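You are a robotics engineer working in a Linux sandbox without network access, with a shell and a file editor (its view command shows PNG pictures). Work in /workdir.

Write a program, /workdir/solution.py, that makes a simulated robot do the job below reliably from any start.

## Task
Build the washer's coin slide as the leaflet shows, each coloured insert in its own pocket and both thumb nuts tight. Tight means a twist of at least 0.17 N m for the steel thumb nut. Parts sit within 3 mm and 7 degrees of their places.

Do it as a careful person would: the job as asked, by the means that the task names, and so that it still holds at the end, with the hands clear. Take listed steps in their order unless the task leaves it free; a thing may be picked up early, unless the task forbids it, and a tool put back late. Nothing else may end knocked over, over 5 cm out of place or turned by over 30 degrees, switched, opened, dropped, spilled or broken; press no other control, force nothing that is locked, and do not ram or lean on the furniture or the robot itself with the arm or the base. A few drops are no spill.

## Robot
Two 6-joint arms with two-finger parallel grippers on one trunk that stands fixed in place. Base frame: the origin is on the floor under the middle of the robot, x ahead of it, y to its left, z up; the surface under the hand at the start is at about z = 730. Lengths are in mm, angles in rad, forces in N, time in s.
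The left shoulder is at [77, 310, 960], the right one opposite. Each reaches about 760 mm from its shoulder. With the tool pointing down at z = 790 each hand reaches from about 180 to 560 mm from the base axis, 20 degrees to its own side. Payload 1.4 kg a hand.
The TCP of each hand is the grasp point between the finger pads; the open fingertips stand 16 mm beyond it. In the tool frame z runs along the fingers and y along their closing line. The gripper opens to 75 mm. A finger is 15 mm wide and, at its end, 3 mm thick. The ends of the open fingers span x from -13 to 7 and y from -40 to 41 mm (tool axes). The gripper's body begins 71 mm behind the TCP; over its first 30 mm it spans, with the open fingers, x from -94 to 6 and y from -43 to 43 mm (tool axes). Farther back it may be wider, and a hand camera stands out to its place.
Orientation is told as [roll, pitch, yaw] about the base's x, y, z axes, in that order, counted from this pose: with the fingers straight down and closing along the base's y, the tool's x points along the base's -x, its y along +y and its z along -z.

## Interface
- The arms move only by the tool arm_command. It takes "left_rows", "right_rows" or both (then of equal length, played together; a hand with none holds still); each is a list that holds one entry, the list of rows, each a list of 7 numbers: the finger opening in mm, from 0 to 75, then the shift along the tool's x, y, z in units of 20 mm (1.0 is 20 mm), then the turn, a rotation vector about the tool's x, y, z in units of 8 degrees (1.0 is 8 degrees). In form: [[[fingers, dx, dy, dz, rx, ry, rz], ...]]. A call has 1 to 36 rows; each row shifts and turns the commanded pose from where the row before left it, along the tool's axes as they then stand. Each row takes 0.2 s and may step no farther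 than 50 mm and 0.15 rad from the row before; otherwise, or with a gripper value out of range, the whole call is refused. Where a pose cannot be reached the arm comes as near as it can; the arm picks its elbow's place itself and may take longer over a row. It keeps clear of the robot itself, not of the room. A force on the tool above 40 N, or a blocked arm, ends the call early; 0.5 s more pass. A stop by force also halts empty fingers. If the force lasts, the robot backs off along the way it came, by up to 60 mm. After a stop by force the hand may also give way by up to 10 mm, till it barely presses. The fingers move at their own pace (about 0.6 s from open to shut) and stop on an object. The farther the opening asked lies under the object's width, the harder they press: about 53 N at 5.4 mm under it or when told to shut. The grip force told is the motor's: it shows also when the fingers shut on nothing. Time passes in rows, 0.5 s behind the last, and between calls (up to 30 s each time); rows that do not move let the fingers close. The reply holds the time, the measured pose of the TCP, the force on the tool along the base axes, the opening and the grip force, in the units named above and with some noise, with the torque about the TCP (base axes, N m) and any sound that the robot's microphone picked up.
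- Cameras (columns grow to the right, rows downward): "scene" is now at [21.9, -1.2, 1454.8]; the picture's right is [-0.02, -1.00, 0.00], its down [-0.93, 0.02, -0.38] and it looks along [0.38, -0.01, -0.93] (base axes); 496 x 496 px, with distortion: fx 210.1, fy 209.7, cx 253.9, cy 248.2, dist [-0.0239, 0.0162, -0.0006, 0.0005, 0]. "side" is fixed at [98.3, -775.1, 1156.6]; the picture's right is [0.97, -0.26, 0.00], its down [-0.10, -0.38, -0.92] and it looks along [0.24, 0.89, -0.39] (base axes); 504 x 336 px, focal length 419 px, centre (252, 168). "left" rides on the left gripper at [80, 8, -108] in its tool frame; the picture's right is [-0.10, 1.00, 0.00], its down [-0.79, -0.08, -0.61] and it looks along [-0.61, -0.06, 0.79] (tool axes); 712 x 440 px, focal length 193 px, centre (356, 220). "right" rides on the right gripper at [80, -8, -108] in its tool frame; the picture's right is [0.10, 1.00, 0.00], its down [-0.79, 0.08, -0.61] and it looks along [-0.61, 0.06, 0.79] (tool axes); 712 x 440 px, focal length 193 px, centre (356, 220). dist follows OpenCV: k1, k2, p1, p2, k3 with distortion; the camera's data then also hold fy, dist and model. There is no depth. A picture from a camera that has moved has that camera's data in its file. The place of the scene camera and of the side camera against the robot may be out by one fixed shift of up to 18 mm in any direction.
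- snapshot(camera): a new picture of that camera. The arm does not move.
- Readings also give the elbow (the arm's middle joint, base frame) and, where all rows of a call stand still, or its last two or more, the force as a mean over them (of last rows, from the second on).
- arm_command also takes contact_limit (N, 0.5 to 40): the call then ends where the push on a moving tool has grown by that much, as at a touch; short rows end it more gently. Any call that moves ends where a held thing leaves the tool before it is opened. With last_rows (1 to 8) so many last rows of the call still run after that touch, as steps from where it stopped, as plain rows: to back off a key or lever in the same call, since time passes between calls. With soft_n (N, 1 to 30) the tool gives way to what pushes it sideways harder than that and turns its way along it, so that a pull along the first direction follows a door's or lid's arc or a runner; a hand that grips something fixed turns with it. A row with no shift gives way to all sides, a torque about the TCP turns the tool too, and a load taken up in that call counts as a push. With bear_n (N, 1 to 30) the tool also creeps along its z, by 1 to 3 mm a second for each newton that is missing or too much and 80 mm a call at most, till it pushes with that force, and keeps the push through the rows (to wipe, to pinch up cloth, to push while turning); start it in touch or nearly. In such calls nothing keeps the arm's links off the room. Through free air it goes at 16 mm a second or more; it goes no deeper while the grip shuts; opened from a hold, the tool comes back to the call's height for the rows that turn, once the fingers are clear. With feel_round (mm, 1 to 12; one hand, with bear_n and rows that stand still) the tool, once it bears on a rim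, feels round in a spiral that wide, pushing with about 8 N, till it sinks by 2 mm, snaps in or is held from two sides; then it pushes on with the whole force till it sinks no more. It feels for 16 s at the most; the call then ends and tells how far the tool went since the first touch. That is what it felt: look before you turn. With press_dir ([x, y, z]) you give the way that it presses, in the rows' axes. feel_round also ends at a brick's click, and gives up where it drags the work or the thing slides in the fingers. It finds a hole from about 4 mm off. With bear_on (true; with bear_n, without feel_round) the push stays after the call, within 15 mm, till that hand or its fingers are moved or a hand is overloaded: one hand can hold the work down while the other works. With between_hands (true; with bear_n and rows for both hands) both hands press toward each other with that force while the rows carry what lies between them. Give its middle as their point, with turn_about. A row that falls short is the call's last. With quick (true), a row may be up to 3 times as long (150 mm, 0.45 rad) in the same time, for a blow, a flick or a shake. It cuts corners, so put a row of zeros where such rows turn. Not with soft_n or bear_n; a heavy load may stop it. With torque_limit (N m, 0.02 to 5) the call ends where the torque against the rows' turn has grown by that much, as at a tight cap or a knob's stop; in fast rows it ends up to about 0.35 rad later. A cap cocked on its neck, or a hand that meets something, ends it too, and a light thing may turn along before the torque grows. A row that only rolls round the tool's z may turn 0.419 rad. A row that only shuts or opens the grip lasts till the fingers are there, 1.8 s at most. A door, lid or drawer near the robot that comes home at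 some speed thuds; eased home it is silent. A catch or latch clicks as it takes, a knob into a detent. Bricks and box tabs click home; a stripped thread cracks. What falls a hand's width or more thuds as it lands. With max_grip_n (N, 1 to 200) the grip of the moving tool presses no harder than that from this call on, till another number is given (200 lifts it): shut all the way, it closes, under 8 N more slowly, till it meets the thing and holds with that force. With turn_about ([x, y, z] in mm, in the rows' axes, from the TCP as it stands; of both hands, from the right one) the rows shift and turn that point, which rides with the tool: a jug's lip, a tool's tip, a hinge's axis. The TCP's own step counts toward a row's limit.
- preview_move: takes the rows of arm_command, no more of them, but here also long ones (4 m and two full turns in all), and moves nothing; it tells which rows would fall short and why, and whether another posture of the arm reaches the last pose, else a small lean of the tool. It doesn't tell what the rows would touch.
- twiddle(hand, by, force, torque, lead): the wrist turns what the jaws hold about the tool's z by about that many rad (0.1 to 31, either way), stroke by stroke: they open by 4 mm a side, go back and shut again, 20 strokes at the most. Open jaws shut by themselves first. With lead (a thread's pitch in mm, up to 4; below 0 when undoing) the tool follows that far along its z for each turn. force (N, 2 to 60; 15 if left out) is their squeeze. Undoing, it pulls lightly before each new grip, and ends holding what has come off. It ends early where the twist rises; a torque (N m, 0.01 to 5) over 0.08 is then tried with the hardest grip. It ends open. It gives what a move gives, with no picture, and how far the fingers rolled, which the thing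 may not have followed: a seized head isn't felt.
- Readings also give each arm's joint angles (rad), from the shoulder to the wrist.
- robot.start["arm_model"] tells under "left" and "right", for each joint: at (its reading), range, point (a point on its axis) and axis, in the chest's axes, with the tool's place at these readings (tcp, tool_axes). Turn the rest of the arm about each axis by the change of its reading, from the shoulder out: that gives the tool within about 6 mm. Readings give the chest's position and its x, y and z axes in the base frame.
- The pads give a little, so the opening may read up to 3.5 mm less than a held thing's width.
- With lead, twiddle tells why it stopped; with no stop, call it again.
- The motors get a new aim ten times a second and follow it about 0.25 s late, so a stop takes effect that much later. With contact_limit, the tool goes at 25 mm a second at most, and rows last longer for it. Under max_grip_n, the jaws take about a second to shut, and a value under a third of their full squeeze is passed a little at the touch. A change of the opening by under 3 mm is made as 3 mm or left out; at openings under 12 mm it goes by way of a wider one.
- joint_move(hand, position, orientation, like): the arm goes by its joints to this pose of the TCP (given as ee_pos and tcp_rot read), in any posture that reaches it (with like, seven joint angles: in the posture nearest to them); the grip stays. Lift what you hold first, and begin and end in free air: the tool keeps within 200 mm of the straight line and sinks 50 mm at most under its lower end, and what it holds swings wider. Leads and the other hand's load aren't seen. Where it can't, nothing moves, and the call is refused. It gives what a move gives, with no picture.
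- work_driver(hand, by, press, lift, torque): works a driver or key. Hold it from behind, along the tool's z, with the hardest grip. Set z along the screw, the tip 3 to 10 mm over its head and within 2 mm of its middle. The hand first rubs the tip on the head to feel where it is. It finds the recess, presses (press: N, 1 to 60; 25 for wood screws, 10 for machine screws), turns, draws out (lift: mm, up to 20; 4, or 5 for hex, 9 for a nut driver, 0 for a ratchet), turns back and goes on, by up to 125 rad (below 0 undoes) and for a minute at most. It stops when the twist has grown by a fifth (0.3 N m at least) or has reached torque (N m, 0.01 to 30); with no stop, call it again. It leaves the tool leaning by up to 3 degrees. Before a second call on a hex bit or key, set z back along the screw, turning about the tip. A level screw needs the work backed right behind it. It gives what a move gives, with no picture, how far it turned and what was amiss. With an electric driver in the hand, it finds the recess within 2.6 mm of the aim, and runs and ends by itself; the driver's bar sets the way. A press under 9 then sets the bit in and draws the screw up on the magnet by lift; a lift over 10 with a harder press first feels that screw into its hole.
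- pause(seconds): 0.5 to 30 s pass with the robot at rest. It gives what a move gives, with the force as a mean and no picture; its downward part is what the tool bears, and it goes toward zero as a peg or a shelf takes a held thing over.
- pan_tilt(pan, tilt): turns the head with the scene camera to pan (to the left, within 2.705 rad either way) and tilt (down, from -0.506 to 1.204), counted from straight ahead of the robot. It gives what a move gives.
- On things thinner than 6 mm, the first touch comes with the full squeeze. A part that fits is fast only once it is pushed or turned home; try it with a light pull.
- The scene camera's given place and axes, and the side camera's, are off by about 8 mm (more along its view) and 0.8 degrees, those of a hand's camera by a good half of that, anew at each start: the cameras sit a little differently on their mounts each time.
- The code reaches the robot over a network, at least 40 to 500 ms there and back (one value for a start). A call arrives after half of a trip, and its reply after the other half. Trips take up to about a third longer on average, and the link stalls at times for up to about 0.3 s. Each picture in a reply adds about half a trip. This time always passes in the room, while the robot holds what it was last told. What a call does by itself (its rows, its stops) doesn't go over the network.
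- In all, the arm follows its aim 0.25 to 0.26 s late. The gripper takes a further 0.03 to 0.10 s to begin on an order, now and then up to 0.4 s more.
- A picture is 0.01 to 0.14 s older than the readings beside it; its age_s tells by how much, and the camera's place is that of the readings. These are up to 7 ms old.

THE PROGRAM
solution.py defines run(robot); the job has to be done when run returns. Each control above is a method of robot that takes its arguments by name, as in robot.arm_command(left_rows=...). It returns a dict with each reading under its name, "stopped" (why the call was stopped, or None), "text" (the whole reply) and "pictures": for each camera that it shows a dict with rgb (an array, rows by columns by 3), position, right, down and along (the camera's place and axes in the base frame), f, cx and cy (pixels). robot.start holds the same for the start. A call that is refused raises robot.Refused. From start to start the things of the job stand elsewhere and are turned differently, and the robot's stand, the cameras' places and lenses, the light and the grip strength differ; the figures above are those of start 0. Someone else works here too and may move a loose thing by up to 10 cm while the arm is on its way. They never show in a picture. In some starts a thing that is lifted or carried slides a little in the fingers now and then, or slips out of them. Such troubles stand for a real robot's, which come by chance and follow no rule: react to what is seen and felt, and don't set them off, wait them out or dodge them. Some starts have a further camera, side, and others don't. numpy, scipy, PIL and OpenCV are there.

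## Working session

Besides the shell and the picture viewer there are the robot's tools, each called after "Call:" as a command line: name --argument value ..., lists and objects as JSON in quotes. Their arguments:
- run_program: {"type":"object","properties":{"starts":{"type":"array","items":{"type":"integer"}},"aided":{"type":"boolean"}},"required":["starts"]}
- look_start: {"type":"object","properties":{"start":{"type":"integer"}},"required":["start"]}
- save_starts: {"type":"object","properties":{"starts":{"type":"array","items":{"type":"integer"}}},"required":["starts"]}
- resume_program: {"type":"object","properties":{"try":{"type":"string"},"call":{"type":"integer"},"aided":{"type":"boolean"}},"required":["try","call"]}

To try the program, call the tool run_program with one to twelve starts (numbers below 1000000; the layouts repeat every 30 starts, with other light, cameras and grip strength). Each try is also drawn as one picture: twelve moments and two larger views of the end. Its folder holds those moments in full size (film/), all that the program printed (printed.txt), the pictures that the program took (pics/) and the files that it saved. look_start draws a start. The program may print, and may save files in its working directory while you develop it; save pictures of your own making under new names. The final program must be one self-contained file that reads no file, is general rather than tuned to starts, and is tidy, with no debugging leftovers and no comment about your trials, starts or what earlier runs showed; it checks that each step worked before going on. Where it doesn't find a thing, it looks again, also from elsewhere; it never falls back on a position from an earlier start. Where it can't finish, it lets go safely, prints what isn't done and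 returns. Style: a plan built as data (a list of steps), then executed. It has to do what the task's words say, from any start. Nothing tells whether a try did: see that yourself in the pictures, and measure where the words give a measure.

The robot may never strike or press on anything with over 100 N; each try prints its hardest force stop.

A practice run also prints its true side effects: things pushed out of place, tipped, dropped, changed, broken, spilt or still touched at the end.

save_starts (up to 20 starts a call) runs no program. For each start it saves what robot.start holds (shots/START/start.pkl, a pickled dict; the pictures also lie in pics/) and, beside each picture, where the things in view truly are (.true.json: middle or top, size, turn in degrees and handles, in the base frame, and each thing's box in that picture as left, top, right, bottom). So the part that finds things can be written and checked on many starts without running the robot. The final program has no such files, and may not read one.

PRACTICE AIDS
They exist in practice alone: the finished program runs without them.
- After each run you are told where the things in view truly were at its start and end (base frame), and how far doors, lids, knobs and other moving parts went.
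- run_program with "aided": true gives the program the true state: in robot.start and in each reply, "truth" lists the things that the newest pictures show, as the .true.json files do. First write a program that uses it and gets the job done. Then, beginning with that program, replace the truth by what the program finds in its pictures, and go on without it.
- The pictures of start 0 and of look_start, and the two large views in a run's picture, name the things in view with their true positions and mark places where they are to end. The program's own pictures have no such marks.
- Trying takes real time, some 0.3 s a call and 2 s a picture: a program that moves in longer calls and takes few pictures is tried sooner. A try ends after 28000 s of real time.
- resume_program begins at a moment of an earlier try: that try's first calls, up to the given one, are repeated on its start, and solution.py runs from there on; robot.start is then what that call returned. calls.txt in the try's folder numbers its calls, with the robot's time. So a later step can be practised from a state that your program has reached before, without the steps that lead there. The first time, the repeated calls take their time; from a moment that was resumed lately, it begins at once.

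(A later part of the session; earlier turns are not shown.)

View /workdir/v/a.png

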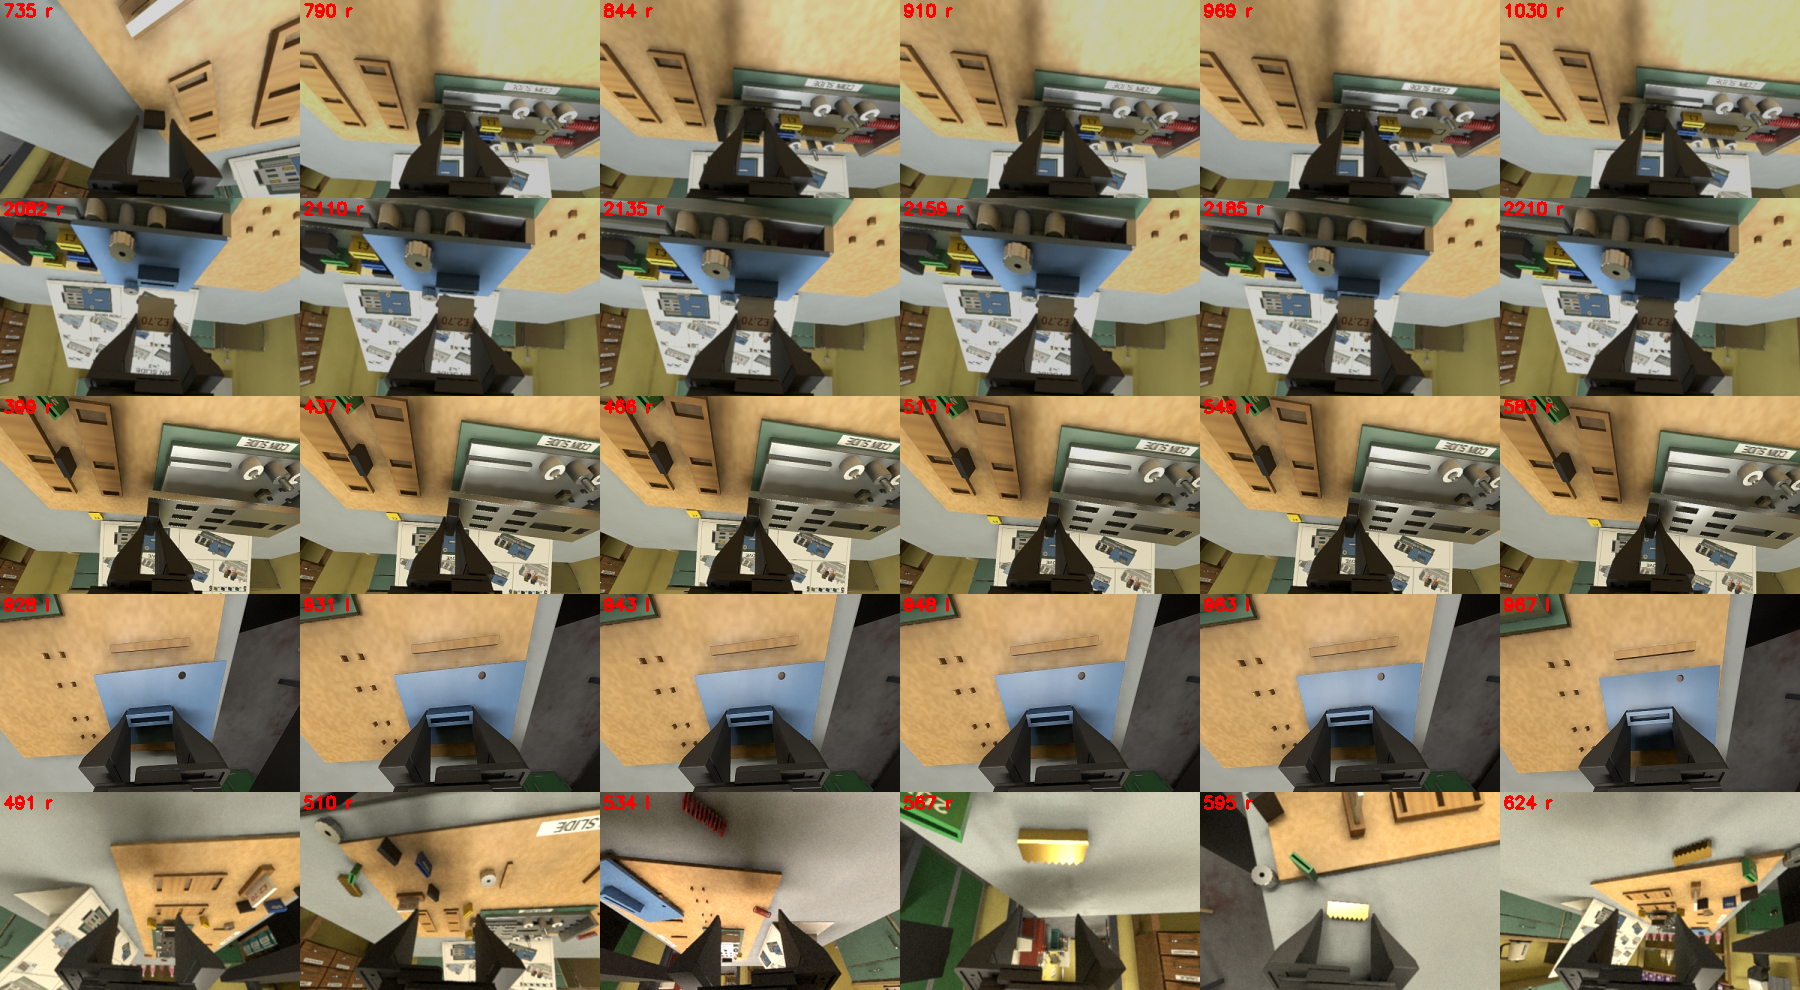

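```bash
cd /workdir && cmp solution.py solution_run31.py && cmp solution.py runs/032_start74/solution.py && echo SAME && python -m py_compile solution.py && wc -l solution.py && grep -nE "open\(|pickle|np\.load|imread|imwrite|truth|\.save\(" solution.py | head -20; grep -niE "start [0-9]|run [0-9]|trial|earlier run|debug|TODO" solution.py | head
```

```text
SAME
2541 solution.py
```

```bash
cd /workdir && ls && ls runs | tail -15 && grep -n "def lower" -A 110 solution.py
```

```text
__pycache__
ba0.pkl
ba1.py
ba2.py
cals.pkl
e1.py
e2.py
e3.py
e4.py
e5.py
e6.py
e7.py
e8.py
ed.py
ends.py
ends.txt
endviews.py
exp_a.py
exp_joint.py
exp_joint2.py
exp_play.py
exp_prev.py
exp_survey.py
f1.py
final.py
final_solution.py
finger.pkl
g0.pkl
g1.pkl
g2.pkl
g3.pkl
gauge.py
geo.py
h1.py
h2.py
hpar.pkl
kfit.pkl
kfit.py
kfit2.py
kfit3.py
kin.py
lib.py
match0.pkl
mk.sh
mont.py
names.py
o2.py
ortho.py
p1.py
p2.pkl
p2.py
p3.py
p4.py
p5.py
p6.py
pics
play.pkl
plot.py
reach1.py
rect_leaf.py
replay.py
rows.pkl
runs
seq.py
shots
solution.py
solution_run31.py
src
src_ctx10
src_ctx11
src_ctx7
src_ctx8
src_ctx9
src_run30
src_run31
start0
steps.py
steps5.py
steps_plate.py
t1.py
t10.py
t11.py
t12.py
t13.py
t14.py
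t15.py
t16.py
t17.py
t18.py
t19.py
t2.py
t20.py
t21.py
t22.py
t23.py
t24.py
t25.py
t26.py
t27.log
t27.py
t28.py
t29.py
t3.py
t30.py
t31.py
t32.py
t33.py
t34.py
t35.py
t36.py
t37.py
t38.py
t39.py
t4.py
t40.py
t41.py
t42.py
t43.py
t44.py
t45.py
t46.py
t47.py
t48.py
t49.py
t5.py
t50.py
t51.py
t52.py
t53.py
t54.py
t55.py
t56.py
t57.py
t58.py
t59.py
t6.py
t60.py
t61.py
t62.py
t63.py
t64.py
t65.py
t66.py
t67.py
t68.py
t69.py
t7.py
t70.py
t71.py
t72.py
t73.py
t74.py
t75.py
t76.py
t77.py
t78.py
t79.py
t8.py
t80.py
t81.py
t82.py
t83.py
t84.py
t85.py
t86.py
t87.py
t88.py
t89.py
t9.py
t90.py
t91.py
tiles.py
tstat.py
v
vtools.py
zoom.py
030_start19
030_start4
030_start8
031_start80
031_start81
031_start83
031_start85
032_start62
032_start63
032_start74
032_start84
032_start87
032_start89
033_start87
033_start89
2195:    def lower(self, move, seat, rims):
2196-        """Carries the held part over its seat, and feels it in past the rims that it meets at the given heights.
2197-
2198-        Each time that it lands on a rim, the next spot is tried, offset against the way that the part drifted."""
2199-        arm, kind = move.arm, move.part.kind
2200-        depth = move.target[2, 3] - seat[2, 3]
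2201-        lowest = kind.middle + seat[2, :3] * (apply(seat, kind.points)[:, 2].min() - apply(seat, kind.middle)[2])
2202-        offset, spot = 0.3 * unit((arm.model.foot - seat[:3, 3]) * [1, 1, 0]), PROBES[0]
2203-        tolerances = np.r_[0.5, 0.5, 1.5, 0.02, 0.02, min(0.02, 0.8 / kind.radius)]
2204-        tolerances *= 1 if move.final else np.array([6, 6, 1, 1.5, 1.5, 4])
2205-
2206-        def aim(height):
2207-            return pose(offset + spot + height * UP) @ seat @ inv(arm.carried()), apply(arm.carried(), lowest)
2208-
2209-        def hover(height):
2210-            for _ in range(5):
2211-                self.check_hold(move)
2212-                if np.abs(arm.miss(*aim(height)) / tolerances).max() < 1.3:
2213-                    break
2214-                if arm.strayed(aim(height)[0]):
2215-                    arm.line(aim(height + 2)[0], 4.0)
2216-                arm.settle(*aim(height), tolerances, 3)
2217-
2218-        arm.travel(aim(rims[0] + 25)[0], self.terrain(), 7 + kind.radius / 8)
2219-        self.check_hold(move)
2220-        arm.line(aim(rims[0] + 6)[0], 6.0)
2221-        hover(rims[0] + 4)
2222-        ahead, untried = rims, list(PROBES[1:])
2223-        while ahead:
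2224-            rim = ahead[0]
2225-            arm.nudge(*aim(max(rim - 7, depth - 1.5)), tolerances, False, 1.5)
2226-            self.check_hold(move)
2227-            landing = offset + spot - arm.miss(*aim(rim))[:3]
2228-            if not move.final or landing[2] < -min(3, rim - depth - 1):
2229-                ahead = ahead[1:]
2230-            elif untried:
2231-                offset, spot = np.clip(offset + 0.45 * (spot - landing), -2.5, 2.5) * [1, 1, 0], untried.pop(0)
2232-                ahead = [other for other in rims if other < rim + landing[2] + 6]
2233-                arm.nudge(*aim(ahead[0] + 4), tolerances, False)
2234-                hover(ahead[0] + 4)
2235-            else:
2236-                raise Mishap("the %s did not go in" % kind.name)
2237-        if rims[-1] - 7 > depth or kind.weight or landing[2] > 2.5:
2238-            arm.load = NO_LOAD
2239-            arm.line(aim(depth - 1)[0], 5.0, False)
2240-            self.check_hold(move)
2241-
2242-    def let_go(self, arm, opening):
2243-        """Opens the fingers and lifts them clear."""
2244-        arm.held, arm.load = None, NO_LOAD
2245-        arm.grip(min(opening, FULL_OPENING))
2246-        rise = max(self.terrain().depth(arm.tool()[None], arm.points(), 1)[0], 5) + 15
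2247-        arm.line(pose(rise * UP) @ arm.tool(), 8.0, False)
2248-
2249-    def put(self, move, step=None):
2250-        arm, part, middle = move.arm, move.part, move.part.kind.middle
2251-        seat = move.target
2252-        if move.final:
2253-            seat = pose((apply(step.goal(self.parts), middle) - apply(seat, middle)) * UP) @ seat
2254-        self.lower(move, seat, step.rims if move.final else [0])
2255-        part.resting, part.T, part.doubt = True, seat, doubts(np.eye(3), [1, 1, 1.5], [0.02] * 3)
2256-        self.let_go(arm, move.width + 2 * move.gaps[1])
2257-        part.fit = self.refit(part, [self.look(arm)], 1.0)
2258-        turned_over = part.kind.lookalikes and (part.origin[2, :3] @ seat[2, :3] < 0.8 or part.origin[2, 3] < -5)
2259-        part.certain = part.fit > 0.25 and is_at(part, seat) and not turned_over
2260-
2261-    def free_hand(self, arm):
2262-        """Sets down what the hand still holds, and opens it."""
2263-        if arm.held:
2264-            arm.grip(0)
2265-        try:
2266-            if arm.held and arm.width > 2:
2267-                move = plan_rest(arm, self.terrain())
2268-                if np.isfinite(move.cost):
2269-                    return self.put(move)
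2270-                arm.line(pose(self.terrain().depth(arm.tool()[None], arm.points())[0] * UP) @ arm.tool(), 6.0, False)
2271-        except Mishap:
2272-            pass
2273-        if arm.held:
2274-            arm.held.T = arm.tool() @ arm.carried()
2275-        self.let_go(arm, arm.opening or arm.width + 2 * NARROW_GAP)
2276-
2277-    def find_again(self, part):
2278-        """Looks for a part where it was last, and then all around there; all over, if it may never have been there."""
2279-        was_there = part.certain or part.in_view is not None
2280-        if not (part.resting and self.inspect(part)):
2281-            self.parts.remove(part)
2282-            self.search_region(surroundings(part.middle(), 115 + part.kind.radius) if was_there else SCATTER)
2283-
2284-
2285-# ---------------------------------------------------------------- screwing a nut down
2286-
2287-FRICTION_TORQUE = 0.14
2288-
2289-
2290-class Screwing:
2291-    """Turns a nut down its stud stroke by stroke: first with a light grip, and near its seat firmly and slowly."""
2292-
2293-    def __init__(self, handler, nut):
2294-        arms = sorted(handler.arms, key=lambda arm: arm is not handler.active)
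2295-        self.handler, self.nut, self.axis, self.bias = handler, nut, nut.middle(), np.zeros(3)
2296-        self.arm, self.grasp, self.angle = plan_strokes(nut, arms, handler.terrain(nut))
2297-        self.unseen = 0
2298-
2299-    def gap(self):
2300-        return self.nut.T[2, 3] - NUT_SEAT
2301-
2302-    def sight(self):
2303-        """Sees how far down its stud the nut is."""
2304-        nut, picture = self.nut, self.handler.look(self.arm)
2305-        closeup, doubt = self.handler.closeup(nut, [picture]), doubts(np.eye(3), [0.3, 0.3, 1], [0.01] * 3)
```

```bash
cd /workdir && ls src && wc -l src/* && cat mk.sh && cat final.py && cat steps5.py && cat exp_a.py
```

```text
a_geom.py
b_shape.py
c_models.py
c_parts.py
d_vision.py
e_arm.py
f_views.py
g_find.py
h_bench.py
i_plan.py
j_work.py
k_steps.py
l_run.py
x_dev.py
   177 src/a_geom.py
   153 src/b_shape.py
   169 src/c_models.py
   140 src/c_parts.py
   324 src/d_vision.py
   318 src/e_arm.py
    69 src/f_views.py
   296 src/g_find.py
   225 src/h_bench.py
   204 src/i_plan.py
   442 src/j_work.py
    44 src/k_steps.py
    14 src/l_run.py
    71 src/x_dev.py
  2646 total
#!/bin/bash
cd /workdir; cat src/[a-w]_*.py src/x_dev.py "$@" > solution.py; python -m py_compile solution.py
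import glob,re
s=''.join(open(f).read() for f in sorted(glob.glob('/workdir/src/[a-w]_*.py')))
s=s.replace('def note(*words):\n    pass\n\n\n','').replace('LOG = []\n\n\n','').replace('TRACE = []\n','')
s=''.join(l for l in s.splitlines(True) if not re.match(r'\s*(note\(|TRACE\.|LOG\.)',l))
assert not re.search(r'\bnote\(|TRACE|LOG\b',s)
compile(s,'final','exec');open('/workdir/final_solution.py','w').write(s);print(len(s.splitlines()),'lines; longest',max(map(len,s.splitlines())))
STEPS=list(range(5));TIGHTEN=False;CAP=3000;MAXMIS=3

_run=run
def run(robot):
    import traceback
    robot=Spy(robot);SPY.append(robot);t0=time.process_time();t1=time.time();B=[]
    _explore,_carry,_choose=Builder.explore,Builder.carry_out,Builder.choose
    def explore(b):
        B.append(b);_explore(b);note('missing',[k.name for k in b.missing()],'leaflet',b.obstacles[0][1][:3,3])
        for p in b.parts: note('found',p.kind.name,p.fit,p.middle(),p.T[2,:3],[],p)
        if 'EXTRA' in globals(): EXTRA(b)
    def choose(b,s):
        if time.time()-t1>CAP or sum('MISHAP' in n for n in NOTES)>MAXMIS: raise Unfinished('dev cap')
        return _choose(b,s)
    def carry(b,s):
        try: _carry(b,s)
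        except Unfinished as e:
            note('UNFINISHED',e);raise
        note('TIME',s.kind.name,round(time.time()-t1),round(time.process_time()-t0),round(max(a.reply['t'] for a in b.arms)))
    Builder.explore,Builder.carry_out,Builder.choose=explore,carry,choose
    if not TIGHTEN: Screwing.tighten=lambda s,t:None
    for l in (INNER_STEPS,OUTER_STEPS): l[:]=[s for s in l if PLAN.index(s) in STEPS]
    _complete=Builder.complete;Builder.complete=lambda b,steps:steps and _complete(b,steps)
    try: _run(robot)
    except Exception: note(traceback.format_exc()[-1200:]);print(NOTES[-1][-300:])
    dump(B[0])
    print('cpu',round(time.process_time()-t0),'real',round(time.time()-t1),'mishaps',[n for n in NOTES if 'MISHAP' in n])
```

```bash
cd /workdir && grep -n "^class \|^def \|^# ---" solution.py | head -200
```

```text
19:class Mishap(Exception):
23:class Unfinished(Exception):
27:# ---------------------------------------------------------------- poses
36:def rot(vector):
40:def rotvec(matrix):
44:def rx(a):
48:def ry(a):
52:def rz(a):
56:def pose(position=(0, 0, 0), turn=None):
64:def inv(T):
68:def apply(T, points):
72:def nudged(T, twist, pivot):
78:def twist_between(T, T0, pivot):
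84:def doubts(turn, shifts, turns):
90:def unit(v):
95:def wrap(a):
99:def tool_turn(yaw, tilt=0.0):
104:# ---------------------------------------------------------------- kinematics
113:def chain(hand, q):
133:def forward(hand, q):
147:def jacobian(hand, q):
152:def inverse(hand, T, offsets=np.zeros(6)):
176:# ---------------------------------------------------------------- shapes and their edges
181:def rectangle(x0, x1, y0, y1):
185:def circle(x, y, radius, count):
190:def raised(outline, z):
194:class Shape:
329:# ---------------------------------------------------------------- the work place
345:def fixture_shape():
377:# ---------------------------------------------------------------- the gripper
388:def finger_section(row, side, opening):
394:def gripper_shape(opening):
409:def gripper_points(opening, hand=None):
426:# ---------------------------------------------------------------- heights, for keeping clear of things
432:def cells(points):
437:def stamp(heights, shape, T):
453:def height_map(bodies, start=None):
460:class Terrain:
476:def body_shape():
484:def meets_body(hand, tools, opening, margin):
498:# ---------------------------------------------------------------- the parts
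504:class Kind:
532:class Part:
550:def roller_shape():
554:def carrier_shape():
562:def ratchet_shape():
575:def insert_shape(slotted):
580:def cover_shape():
585:def nut_shape():
592:def along(axis, *places):
638:# ---------------------------------------------------------------- pictures
640:class Picture:
711:def fill(image, picture, corners, margin, nearest=8.0):
721:def pick(image, pixels, interpolation=cv2.INTER_LINEAR):
731:class Outline:
774:def nearest_edge(rgb, pixels, normal, along, spread):
793:def edge_equations(sightings, pivot, spread):
801:def spreads(widest):
806:def align_camera(picture, bodies, others, expected, doubt):
819:def smoothed(image, blur):
823:def repainted(picture, shape, T):
834:def shading_misfit(picture, shape, T, band):
849:def climb(score, spread, rounds=14, count=300):
861:def twisted(points, twists, pivot):
867:# ---------------------------------------------------------------- finding the board
869:def inside(points, bounds, margin=0.0):
874:def board_pattern():
884:def match_board(picture, twists):
897:def locate_board(picture):
906:def pixel_doubt(picture, doubt):
910:def rough_camera_pose(picture, doubt):
932:def locate_fingers(pictures, mount, opening):
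962:# ---------------------------------------------------------------- what the readings mean
968:def weight_torques(hand, q, load):
976:class Calibration:
1059:# ---------------------------------------------------------------- moving an arm
1073:class Arm:
1278:# ---------------------------------------------------------------- choosing where to look from
1280:def behind_deck(eyes, points, terrain):
1288:def sight_lines(cameras, points, sample, terrain, near=170):
1302:def choose_views(arm, terrain, points, pictures, count, lowest):
1347:# ---------------------------------------------------------------- finding parts
1352:def locate_leaflet(pictures):
1381:def best_pictures(pictures, point, terrain, count):
1393:def clearances(kind, T, heights):
1398:def offset_from(part, T):
1406:def is_at(part, T):
1411:def apart(part, T):
1416:def levelled(kind, T):
1429:def off_edges(picture, bodies):
1440:class Closeup:
1606:def loose_edges(picture, bodies, printed):
1616:class Clues:
1642:# ---------------------------------------------------------------- what is known of the bench
1655:def spots(bounds, step, height):
1662:def overlap(a, b):
1667:class Bench:
1861:# ---------------------------------------------------------------- planning how to hold a part
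1871:def spun_level(kind, T):
1876:def posture_costs(arm, tools, opening, terrain):
1895:def square_grasps(kind):
1915:def facing(kind, direction):
1924:def askew_grasps(part):
1939:class Grasps:
1948:def grasps_of(kind):
1952:class Station:
1981:class Move:
1993:def free_places(part, terrain, count):
2007:def plan_move(part, goals, arms, terrain, final=True):
2026:def plan_escape(part, arms, terrain):
2033:def plan_rest(arm, terrain):
2044:def plan_strokes(nut, arms, terrain):
2065:# ---------------------------------------------------------------- handling parts
2073:def between_pads(kind, T, grasp, tool):
2081:def surroundings(point, reach):
2086:class Handler(Bench):
2285:# ---------------------------------------------------------------- screwing a nut down
2290:class Screwing:
2383:# ---------------------------------------------------------------- carrying out steps
2385:class Builder(Handler):
2486:# ---------------------------------------------------------------- the job, as the leaflet shows it
2488:class Step:
2530:def run(robot):
```

```bash
cd /workdir && cat src/e_arm.py | sed -n 1,318p
```

```text
# ---------------------------------------------------------------- what the readings mean

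LINK_WEIGHTS = np.array([11.8, 9.8, 4.4, 3.9, 7.4])
NO_LOAD = 0.0, np.zeros(3)


def weight_torques(hand, q, load):
    """The torques (N m) on the joints from the arm's own weight, and from a load (N, point on the tool)."""
    T, points, axes = chain(hand, q)
    centres = np.vstack([(points[1:4] + points[2:5]) / 2, apply(T, [[-44, 0, -146], [-40, 0, -90], load[1]])])
    levers = np.triu((np.cross(centres - points[:, None], -UP) * axes[:, None]).sum(2), -1) / 1000
    return levers[:, :5] @ LINK_WEIGHTS, levers[:, 5] * load[0]


class Calibration:
    """Where an arm's tool and camera truly are in the work frame, learnt from the camera's pictures.

    Its errors are: a twist of the arm's foot, a twist of the camera's mount, and for each joint
    an offset and a sag under torque. A stance is the joint angles and the torques on them."""

    SPREAD = np.r_[[20] * 3, [0.03] * 3, 5, 4, 6, [0.008] * 3, [0.05] * 6, [0.001, 0.002, 0.003, 0.01, 0.01, 0.01]]
    SLOP = np.diag(np.r_[[0.35] * 3, [0.0012] * 3] ** 2)
    HEADING_SLOP = 0.0015
    FINGER_SLOP = np.diag(np.r_[[1.0] * 3, [0.003] * 3] ** 2)

    def __init__(self, hand, board, fingers=(np.zeros(6), np.zeros((6, 6)))):
        self.hand, self.board = hand, board
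        self.sightings = {}
        self.fingers = fingers[0], np.linalg.solve(np.eye(6) + fingers[1] @ self.FINGER_SLOP, fingers[1])
        self.adopt(0 * self.SPREAD)
        self.solve()

    def adopt(self, errors):
        self.errors, self.offsets = errors, errors[12:18]
        self.foot = apply(inv(self.board), [60.0, 300.0 * SIDE[self.hand], 960.0])
        self.base, self.local = nudged(inv(self.board), errors[:6], self.foot), HOME
        self.mount = nudged(CAMERA_MOUNT[self.hand], errors[6:12], CAMERA_MOUNT[self.hand][:3, 3])

    def stance(self, q, load):
        return q, sum(weight_torques(self.hand, q, load))

    def tool(self, stance):
        return self.local @ self.base @ forward(self.hand, stance[0] + self.offsets + self.errors[18:] * stance[1])

    def camera(self, stance):
        """The camera's pose, and how it twists with each of the errors."""
        q, torques = stance
        T, points, axes = chain(self.hand, q + self.offsets + self.errors[18:] * torques)
        T, points, axes = self.base @ T, apply(self.base, points), axes @ self.base[:3, :3].T
        camera = T @ self.mount
        foot = np.eye(6)
        foot[:3, 3:] = np.cross(np.eye(3), camera[:3, 3] - self.foot - self.errors[:3]).T
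        joints = np.vstack([np.cross(axes, camera[:3, 3] - points).T, axes.T])
        return camera, np.hstack([foot, np.kron(np.eye(2), T[:3, :3]), joints, joints * torques])

    def expect(self, stance):
        """The camera's pose and its covariance."""
        camera, J = self.camera(stance)
        return camera, J @ self.covariance @ J.T + 2 * self.slop(J)

    def slop(self, J):
        return self.SLOP + np.outer(J[:, 12], J[:, 12]) * self.HEADING_SLOP ** 2

    def trust(self, picture):
        """For as long as the arm stays near, its tool is taken to be where this picture shows it."""
        self.local = picture.pose @ inv(self.camera(picture.stance)[0])

    def learn(self, picture, H, b):
        """Takes in where a picture shows the camera to be: H and b are the normal equations at that pose."""
        soften = np.linalg.inv(np.eye(6) + H @ self.slop(self.camera(picture.stance)[1]))
        self.sightings[picture.number] = picture.stance, picture.pose, soften @ H, soften @ b
        self.solve()

    def solve(self):
        for _ in range(3):
            H = np.diag(self.SPREAD ** -2)
            b = -H @ self.errors
            H[6:12, 6:12] += self.fingers[1]
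            b[6:12] += self.fingers[1] @ (self.fingers[0] - self.errors[6:12])
            for stance, seen, own_H, own_b in self.sightings.values():
                camera, J = self.camera(stance)
                miss = twist_between(camera, seen, seen[:3, 3])
                trust = 1 / (1 + miss @ own_H @ miss / 30) if len(self.sightings) > 4 and _ else 1
                H += trust * J.T @ own_H @ J
                b += trust * J.T @ (own_b - own_H @ miss)
            self.covariance = np.linalg.inv(H)
            self.adopt(self.errors + self.covariance @ b)

    def reach(self, poses):
        """Rough joint readings for tool poses, and the room that they leave to the joints' limits."""
        return inverse(self.hand, inv(self.local @ self.base) @ poses, self.offsets)

    def aim(self, T, load):
        q, torques = self.stance(self.reach(T)[0], load)
        return q - self.errors[18:] * torques


# ---------------------------------------------------------------- moving an arm
# Friction stops each joint short of its command, by a lag that grows with the torque that the joint bears.

IDLE_LAGS = np.array([[-11, -8, -8, -12, -13, -13], [10, 4, 4, 13, 13, 12]]) / 1000
LOAD_LAGS = np.array([[0, -2.6, -2.2, -5.5, -18, 0], [0, 1.9, 1.6, 4.5, 16, 0]]) / 1000
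PLAY = np.array([3.4, 1.5, 0.8, 1.0, 2.0, 1.3]) / 1000
STEP_NOISE = np.array([1.7, 3.0, 7.0, 3.5, 2.0, 2.0]) / 1000
STIFFNESS = np.array([80.0, 80.0, 80.0, 5.0, 5.0, 5.0])
LATE_ROWS = np.array([0.0, 0.0, 0.0, 1.1, 1.1, 1.1])
READING_WEIGHTS = np.r_[[0.15] * 3, [0.0007] * 3] ** -2
BODY_MARGIN = 11.0
JOINT_SETS = np.array(list(product((0, 1), repeat=6)))[1:]
TRACE = []


class Arm:
    """Moves one arm in the work frame."""

    def __init__(self, robot, hand):
        self.robot, self.hand = robot, hand
        self.model = Calibration(hand, pose([480, 0, BOARD_HEIGHT]))
        self.opening, self.load, self.held = FULL_OPENING, NO_LOAD, None
        self.wood, self.failures, self.told_mounts = np.zeros(3), [], []
        self.extra_lags, self.usual_fit = np.zeros((2, 6)), 0.6
        self.command, self.diverted, self.q = None, False, np.full(6, 9.0)
        self.read(robot.start)

    def read(self, reply):
        self.reply, self.width = reply, reply[self.hand + "_gripper_width"]
        q = np.array(reply[self.hand + "_joint angles"])[[0, 1, 3, 4, 5, 6]]
        turn = Rotation.from_euler("xyz", reply[self.hand + "_tcp_rot"]).as_matrix() @ TOOL_DOWN
        self.refine(q, pose(reply[self.hand + "_ee_pos"], turn))

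    def refine(self, q, told):
        """Works out the joint angles from their readings, a reading of the tool's pose and the motors' play."""
        J = jacobian(self.hand, q)
        miss, weighted = twist_between(told, forward(self.hand, q), told[:3, 3]), J.T * READING_WEIGHTS
        self.reading = q + np.linalg.solve(weighted @ J + READING_WEIGHTS[-1] * np.eye(6), weighted @ miss)
        lean = np.zeros(6)
        if self.command is not None:
            back, forth = self.lags(q)
            lean = np.clip((2 * (self.command - self.reading) - back - forth) / (forth - back), -1.2, 1.2)
            lean[0] = math.tanh(3 * lean[0])
        heading, self.q = self.q[0], self.reading - PLAY * lean
        if abs(self.reading[0] - heading) < PLAY[0] + 0.0004:
            self.q[0] = heading

    def lags(self, q):
        """The lag of each joint, going backward and forward."""
        own, borne = weight_torques(self.hand, q, self.load)
        return IDLE_LAGS + LOAD_LAGS * np.abs(own + borne) - borne / STIFFNESS + self.extra_lags

    def stance(self):
        return self.model.stance(self.q, self.load)

    def tool(self):
        return self.model.tool(self.stance())

    def recommand(self):
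        """Gives the arm a fresh command where it stands, so that the command is known again."""
        self.extra_lags -= self.extra_lags.mean(0)
        self.command = self.allowed(self.q + self.lags(self.q).mean(0))
        T = forward(self.hand, self.command)
        angles = Rotation.from_matrix(T[:3, :3] @ TOOL_DOWN).as_euler("xyz")
        try:
            self.read(self.robot.joint_move(hand=self.hand, position=T[:3, 3].tolist(), orientation=angles.tolist(),
                                            like=np.insert(self.command, 2, 0).tolist()))
        except self.robot.Refused:
            self.command = self.reading

    def allowed(self, q):
        """A command near q that the robot will follow: within the joints' limits and clear of its own body."""
        T, opening = forward(self.hand, q), max(self.opening, self.width)
        if meets_body(self.hand, T[None], opening, BODY_MARGIN)[0]:
            ways_out = np.array([pose(size * way) @ T for size in range(2, 42, 2) for way in (np.eye(3)[0], UP)])
            q = inverse(self.hand, ways_out[meets_body(self.hand, ways_out, opening, BODY_MARGIN).argmin()])[0]
        return np.clip(q, JOINT_LOW + 0.005, JOINT_HIGH - 0.005)

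    def span(self, a, b):
        """The length of a step between joint angles, in rows of the greatest size."""
        speed = jacobian(self.hand, (a + b) / 2) @ (b - a)
        return max(np.linalg.norm(speed[:3]) / 48, np.linalg.norm(speed[3:]) / 0.143, np.abs(b - a).max() / 0.25)

    def send(self, commands, grip=None, **options):
        """Plays a list of joint commands, after a change of grip if one is given; tells whether all of them ran."""
        rows, last = [], self.command
        if grip is not None:
            rows, self.opening = [[grip] + [0] * 6], grip
        for q in map(self.allowed, commands):
            poses = forward(self.hand, np.linspace(last, q, int(self.span(last, q)) + 2))
            for step in (inv(a) @ b for a, b in zip(poses, poses[1:])):
                rows.append(np.r_[self.opening, step[:3, 3] / 20, rotvec(step[:3, :3]) / (8 * DEG)].round(6).tolist())
            last = q
        self.command, self.diverted = last, not np.allclose(last, commands[-1])
        for first in range(0, len(rows), 36):
            reply = self.robot.arm_command(**{self.hand + "_rows": [rows[first:first + 36]]}, **options)
            if reply["stopped"] or any("out of reach" in key for key in reply):
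                self.command = None
                break
        width = self.width
        self.read(reply)
        if self.held and self.width < width - 2:
            raise Mishap("the %s slipped" % self.held.kind.name)
        return self.command is not None

    def follow(self, way, pace, rest=2, **options):
        """Leads the joints along a way, by about pace mm a row; joints that stay are left slack."""
        if self.command is None:
            self.recommand()
        way = np.vstack([self.q, way])
        lengths = np.cumsum([0] + [48 * self.span(a, b) + 1e-6 for a, b in zip(way, way[1:])])
        count = int(lengths[-1] / pace) + 2
        count += 2 * (pace > 12)
        speeds = np.minimum(np.minimum(np.arange(count) + 1, (np.arange(count)[::-1] + 1) ** 2 * min(1, 9 / pace)), 2.4)
        path = np.array([np.interp(np.cumsum(speeds) / speeds.sum() * lengths[-1], lengths, x) for x in way.T]).T
        commands, sense, reached = [], np.zeros(6), self.q
        for q, step in zip(path, np.diff(np.vstack([self.q, path]), axis=0)):
            moving = np.abs(q - reached) > 0.0006
            sense, reached = np.where(moving, np.sign(q - reached), sense), np.where(moving, q, reached)
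            back, forth = self.lags(q)
            held = q + (back + forth) / 2 + sense * (forth - back) / 2
            commands.append(held + LATE_ROWS * step)
        return self.send(commands + [held] * rest, **options)

    def learn_lags(self, start, end):
        """Takes in how far the joints stopped from the end of a gentle move in free air."""
        asked = np.sign(end - start) * (np.abs(end - start) > 0.001) * (not self.diverted)
        surprise = np.clip(end - self.q, -0.012, 0.012) * (asked != 0)
        surprise = np.where(np.abs(self.q - start) > 0.0012, surprise, surprise + 0.002 * asked)
        self.extra_lags = np.clip(self.extra_lags + surprise * (0.35 + 0.15 * asked * [[-1], [1]]), -0.025, 0.025)

    def line(self, goal, pace=8.0, free=True):
        """Moves the tool straight to a pose."""
        start, q = self.tool(), self.q
        twist = twist_between(goal, start, start[:3, 3])
        way = [self.model.aim(nudged(start, s * twist, start[:3, 3]), self.load) for s in np.arange(1, 7) / 6]
        done = self.follow(way, pace)
        if done and free:
            self.learn_lags(q, way[-1])
        return done

    def miss(self, goal, point):
        """The twist from the tool to the goal, about a point given in the tool's axes."""
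        T = self.tool()
        return twist_between(goal, T, apply(T, point))

    def nudge(self, goal, point, tolerances, free=True, pace=3.5):
        """A short, fine move of a point on the tool, made with those joints that add the least noise."""
        T, start = self.tool(), self.q
        J = np.kron(np.eye(2), self.model.base[:3, :3]) @ jacobian(self.hand, self.q + self.model.offsets)
        J[:3] += np.cross(J[3:].T, T[:3, :3] @ point).T
        J, miss = J / tolerances[:, None], self.miss(goal, point) / tolerances
        A = J * JOINT_SETS[:, None]
        steps = np.linalg.solve(A.swapaxes(1, 2) @ A + 30 * np.eye(6), (miss @ A)[..., None])[..., 0]
        costs = ((steps @ J.T - miss) ** 2).sum(1) + 0.7 * ((A * STEP_NOISE) ** 2).sum((1, 2))
        end = start + steps[costs.argmin()]
        done = self.follow([end], pace, 3)
        if done and free:
            self.learn_lags(start, end)
        return done

    def settle(self, goal, point, tolerances, tries=6):
        """Nudges till the point is within the tolerances (x, y, z and three turns) of its place."""
        for left in range(tries, -1, -1):
            TRACE.append(self.miss(goal, point))
            if np.abs(self.miss(goal, point) / tolerances).max() < 1:
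                return True
            if not left or not self.nudge(goal, point, tolerances):
                return False

    def strayed(self, goal):
        """Whether nudges have walked the joints away from the goal's posture, as they can with the arm stretched."""
        return np.abs(self.model.aim(goal, self.load) - self.q).max() > 0.09

    def travel(self, goal, terrain, clearance=15.0):
        """Goes to a tool pose by the joints, rising over whatever is in the way."""
        self.model.local = HOME
        start, end = self.model.reach(np.array([self.tool(), goal]))[0]
        way = np.linspace(start, end, int(2.5 * self.span(start, end)) + 3)
        poses = self.model.base @ forward(self.hand, way + self.model.offsets)
        needed = poses[:, 2, 3] + terrain.depth(poses, self.points(), 2) + clearance
        level = np.linspace(poses[0, 2, 3], poses[-1, 2, 3], len(poses))
        needed = np.max([np.pad(needed, 2, "edge")[k:k + len(poses)] for k in range(5)] + [level], 0)
        poses[:, 2, 3] = np.minimum(np.maximum.accumulate(needed), np.maximum.accumulate(needed[::-1])[::-1])
        return self.follow([self.model.aim(T, self.load) for T in list(poses) + [goal]], 36.0)

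    def swing(self, goal, centre, angle, pace, **options):
        """Turns the tool about an upright axis, by about the angle, so that it ends at the goal."""
        start = nudged(goal, np.r_[0, 0, 0, -angle * UP], centre)
        offset = twist_between(self.tool(), start, centre)
        way = [nudged(nudged(start, (1 - s) * offset, centre), np.r_[0, 0, 0, s * angle * UP], centre)
               for s in np.linspace(0, 1, int(abs(angle) / 0.1) + 2)[1:]]
        return self.follow([self.model.aim(T, self.load) for T in way], pace, **options)

    def snapshot(self):
        """A picture of the hand's camera, posed as the readings suggest."""
        picture = Picture(self.robot.snapshot(camera=self.hand)["pictures"][self.hand])
        mount, origin = CAMERA_MOUNT[self.hand], np.zeros(3)
        self.told_mounts.append(twist_between(inv(forward(self.hand, self.reading)) @ picture.told, mount, origin))
        self.refine(self.reading, picture.told @ inv(nudged(mount, np.median(self.told_mounts, 0), origin)))
        picture.hand, picture.stance, picture.opening = self.hand, self.stance(), round(self.width)
        picture.wood = self.wood
        return picture

    def grip(self, opening, **options):
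        self.opening = opening
        self.read(self.robot.arm_command(**{self.hand + "_rows": [[[opening] + [0] * 6] * 2]}, **options))

    def carried(self):
        """The pose of the held part in the tool's axes."""
        return self.model.mount @ self.held.in_view

    def points(self):
        """Points over the gripper and what it holds, to be kept clear of things."""
        points = gripper_points(round(self.width if self.held else max(self.opening, self.width)), self.hand)
        if self.held:
            load = apply(self.carried(), self.held.kind.points)
            points = np.vstack([points, np.c_[load, np.zeros(len(load))]])
        return points
```

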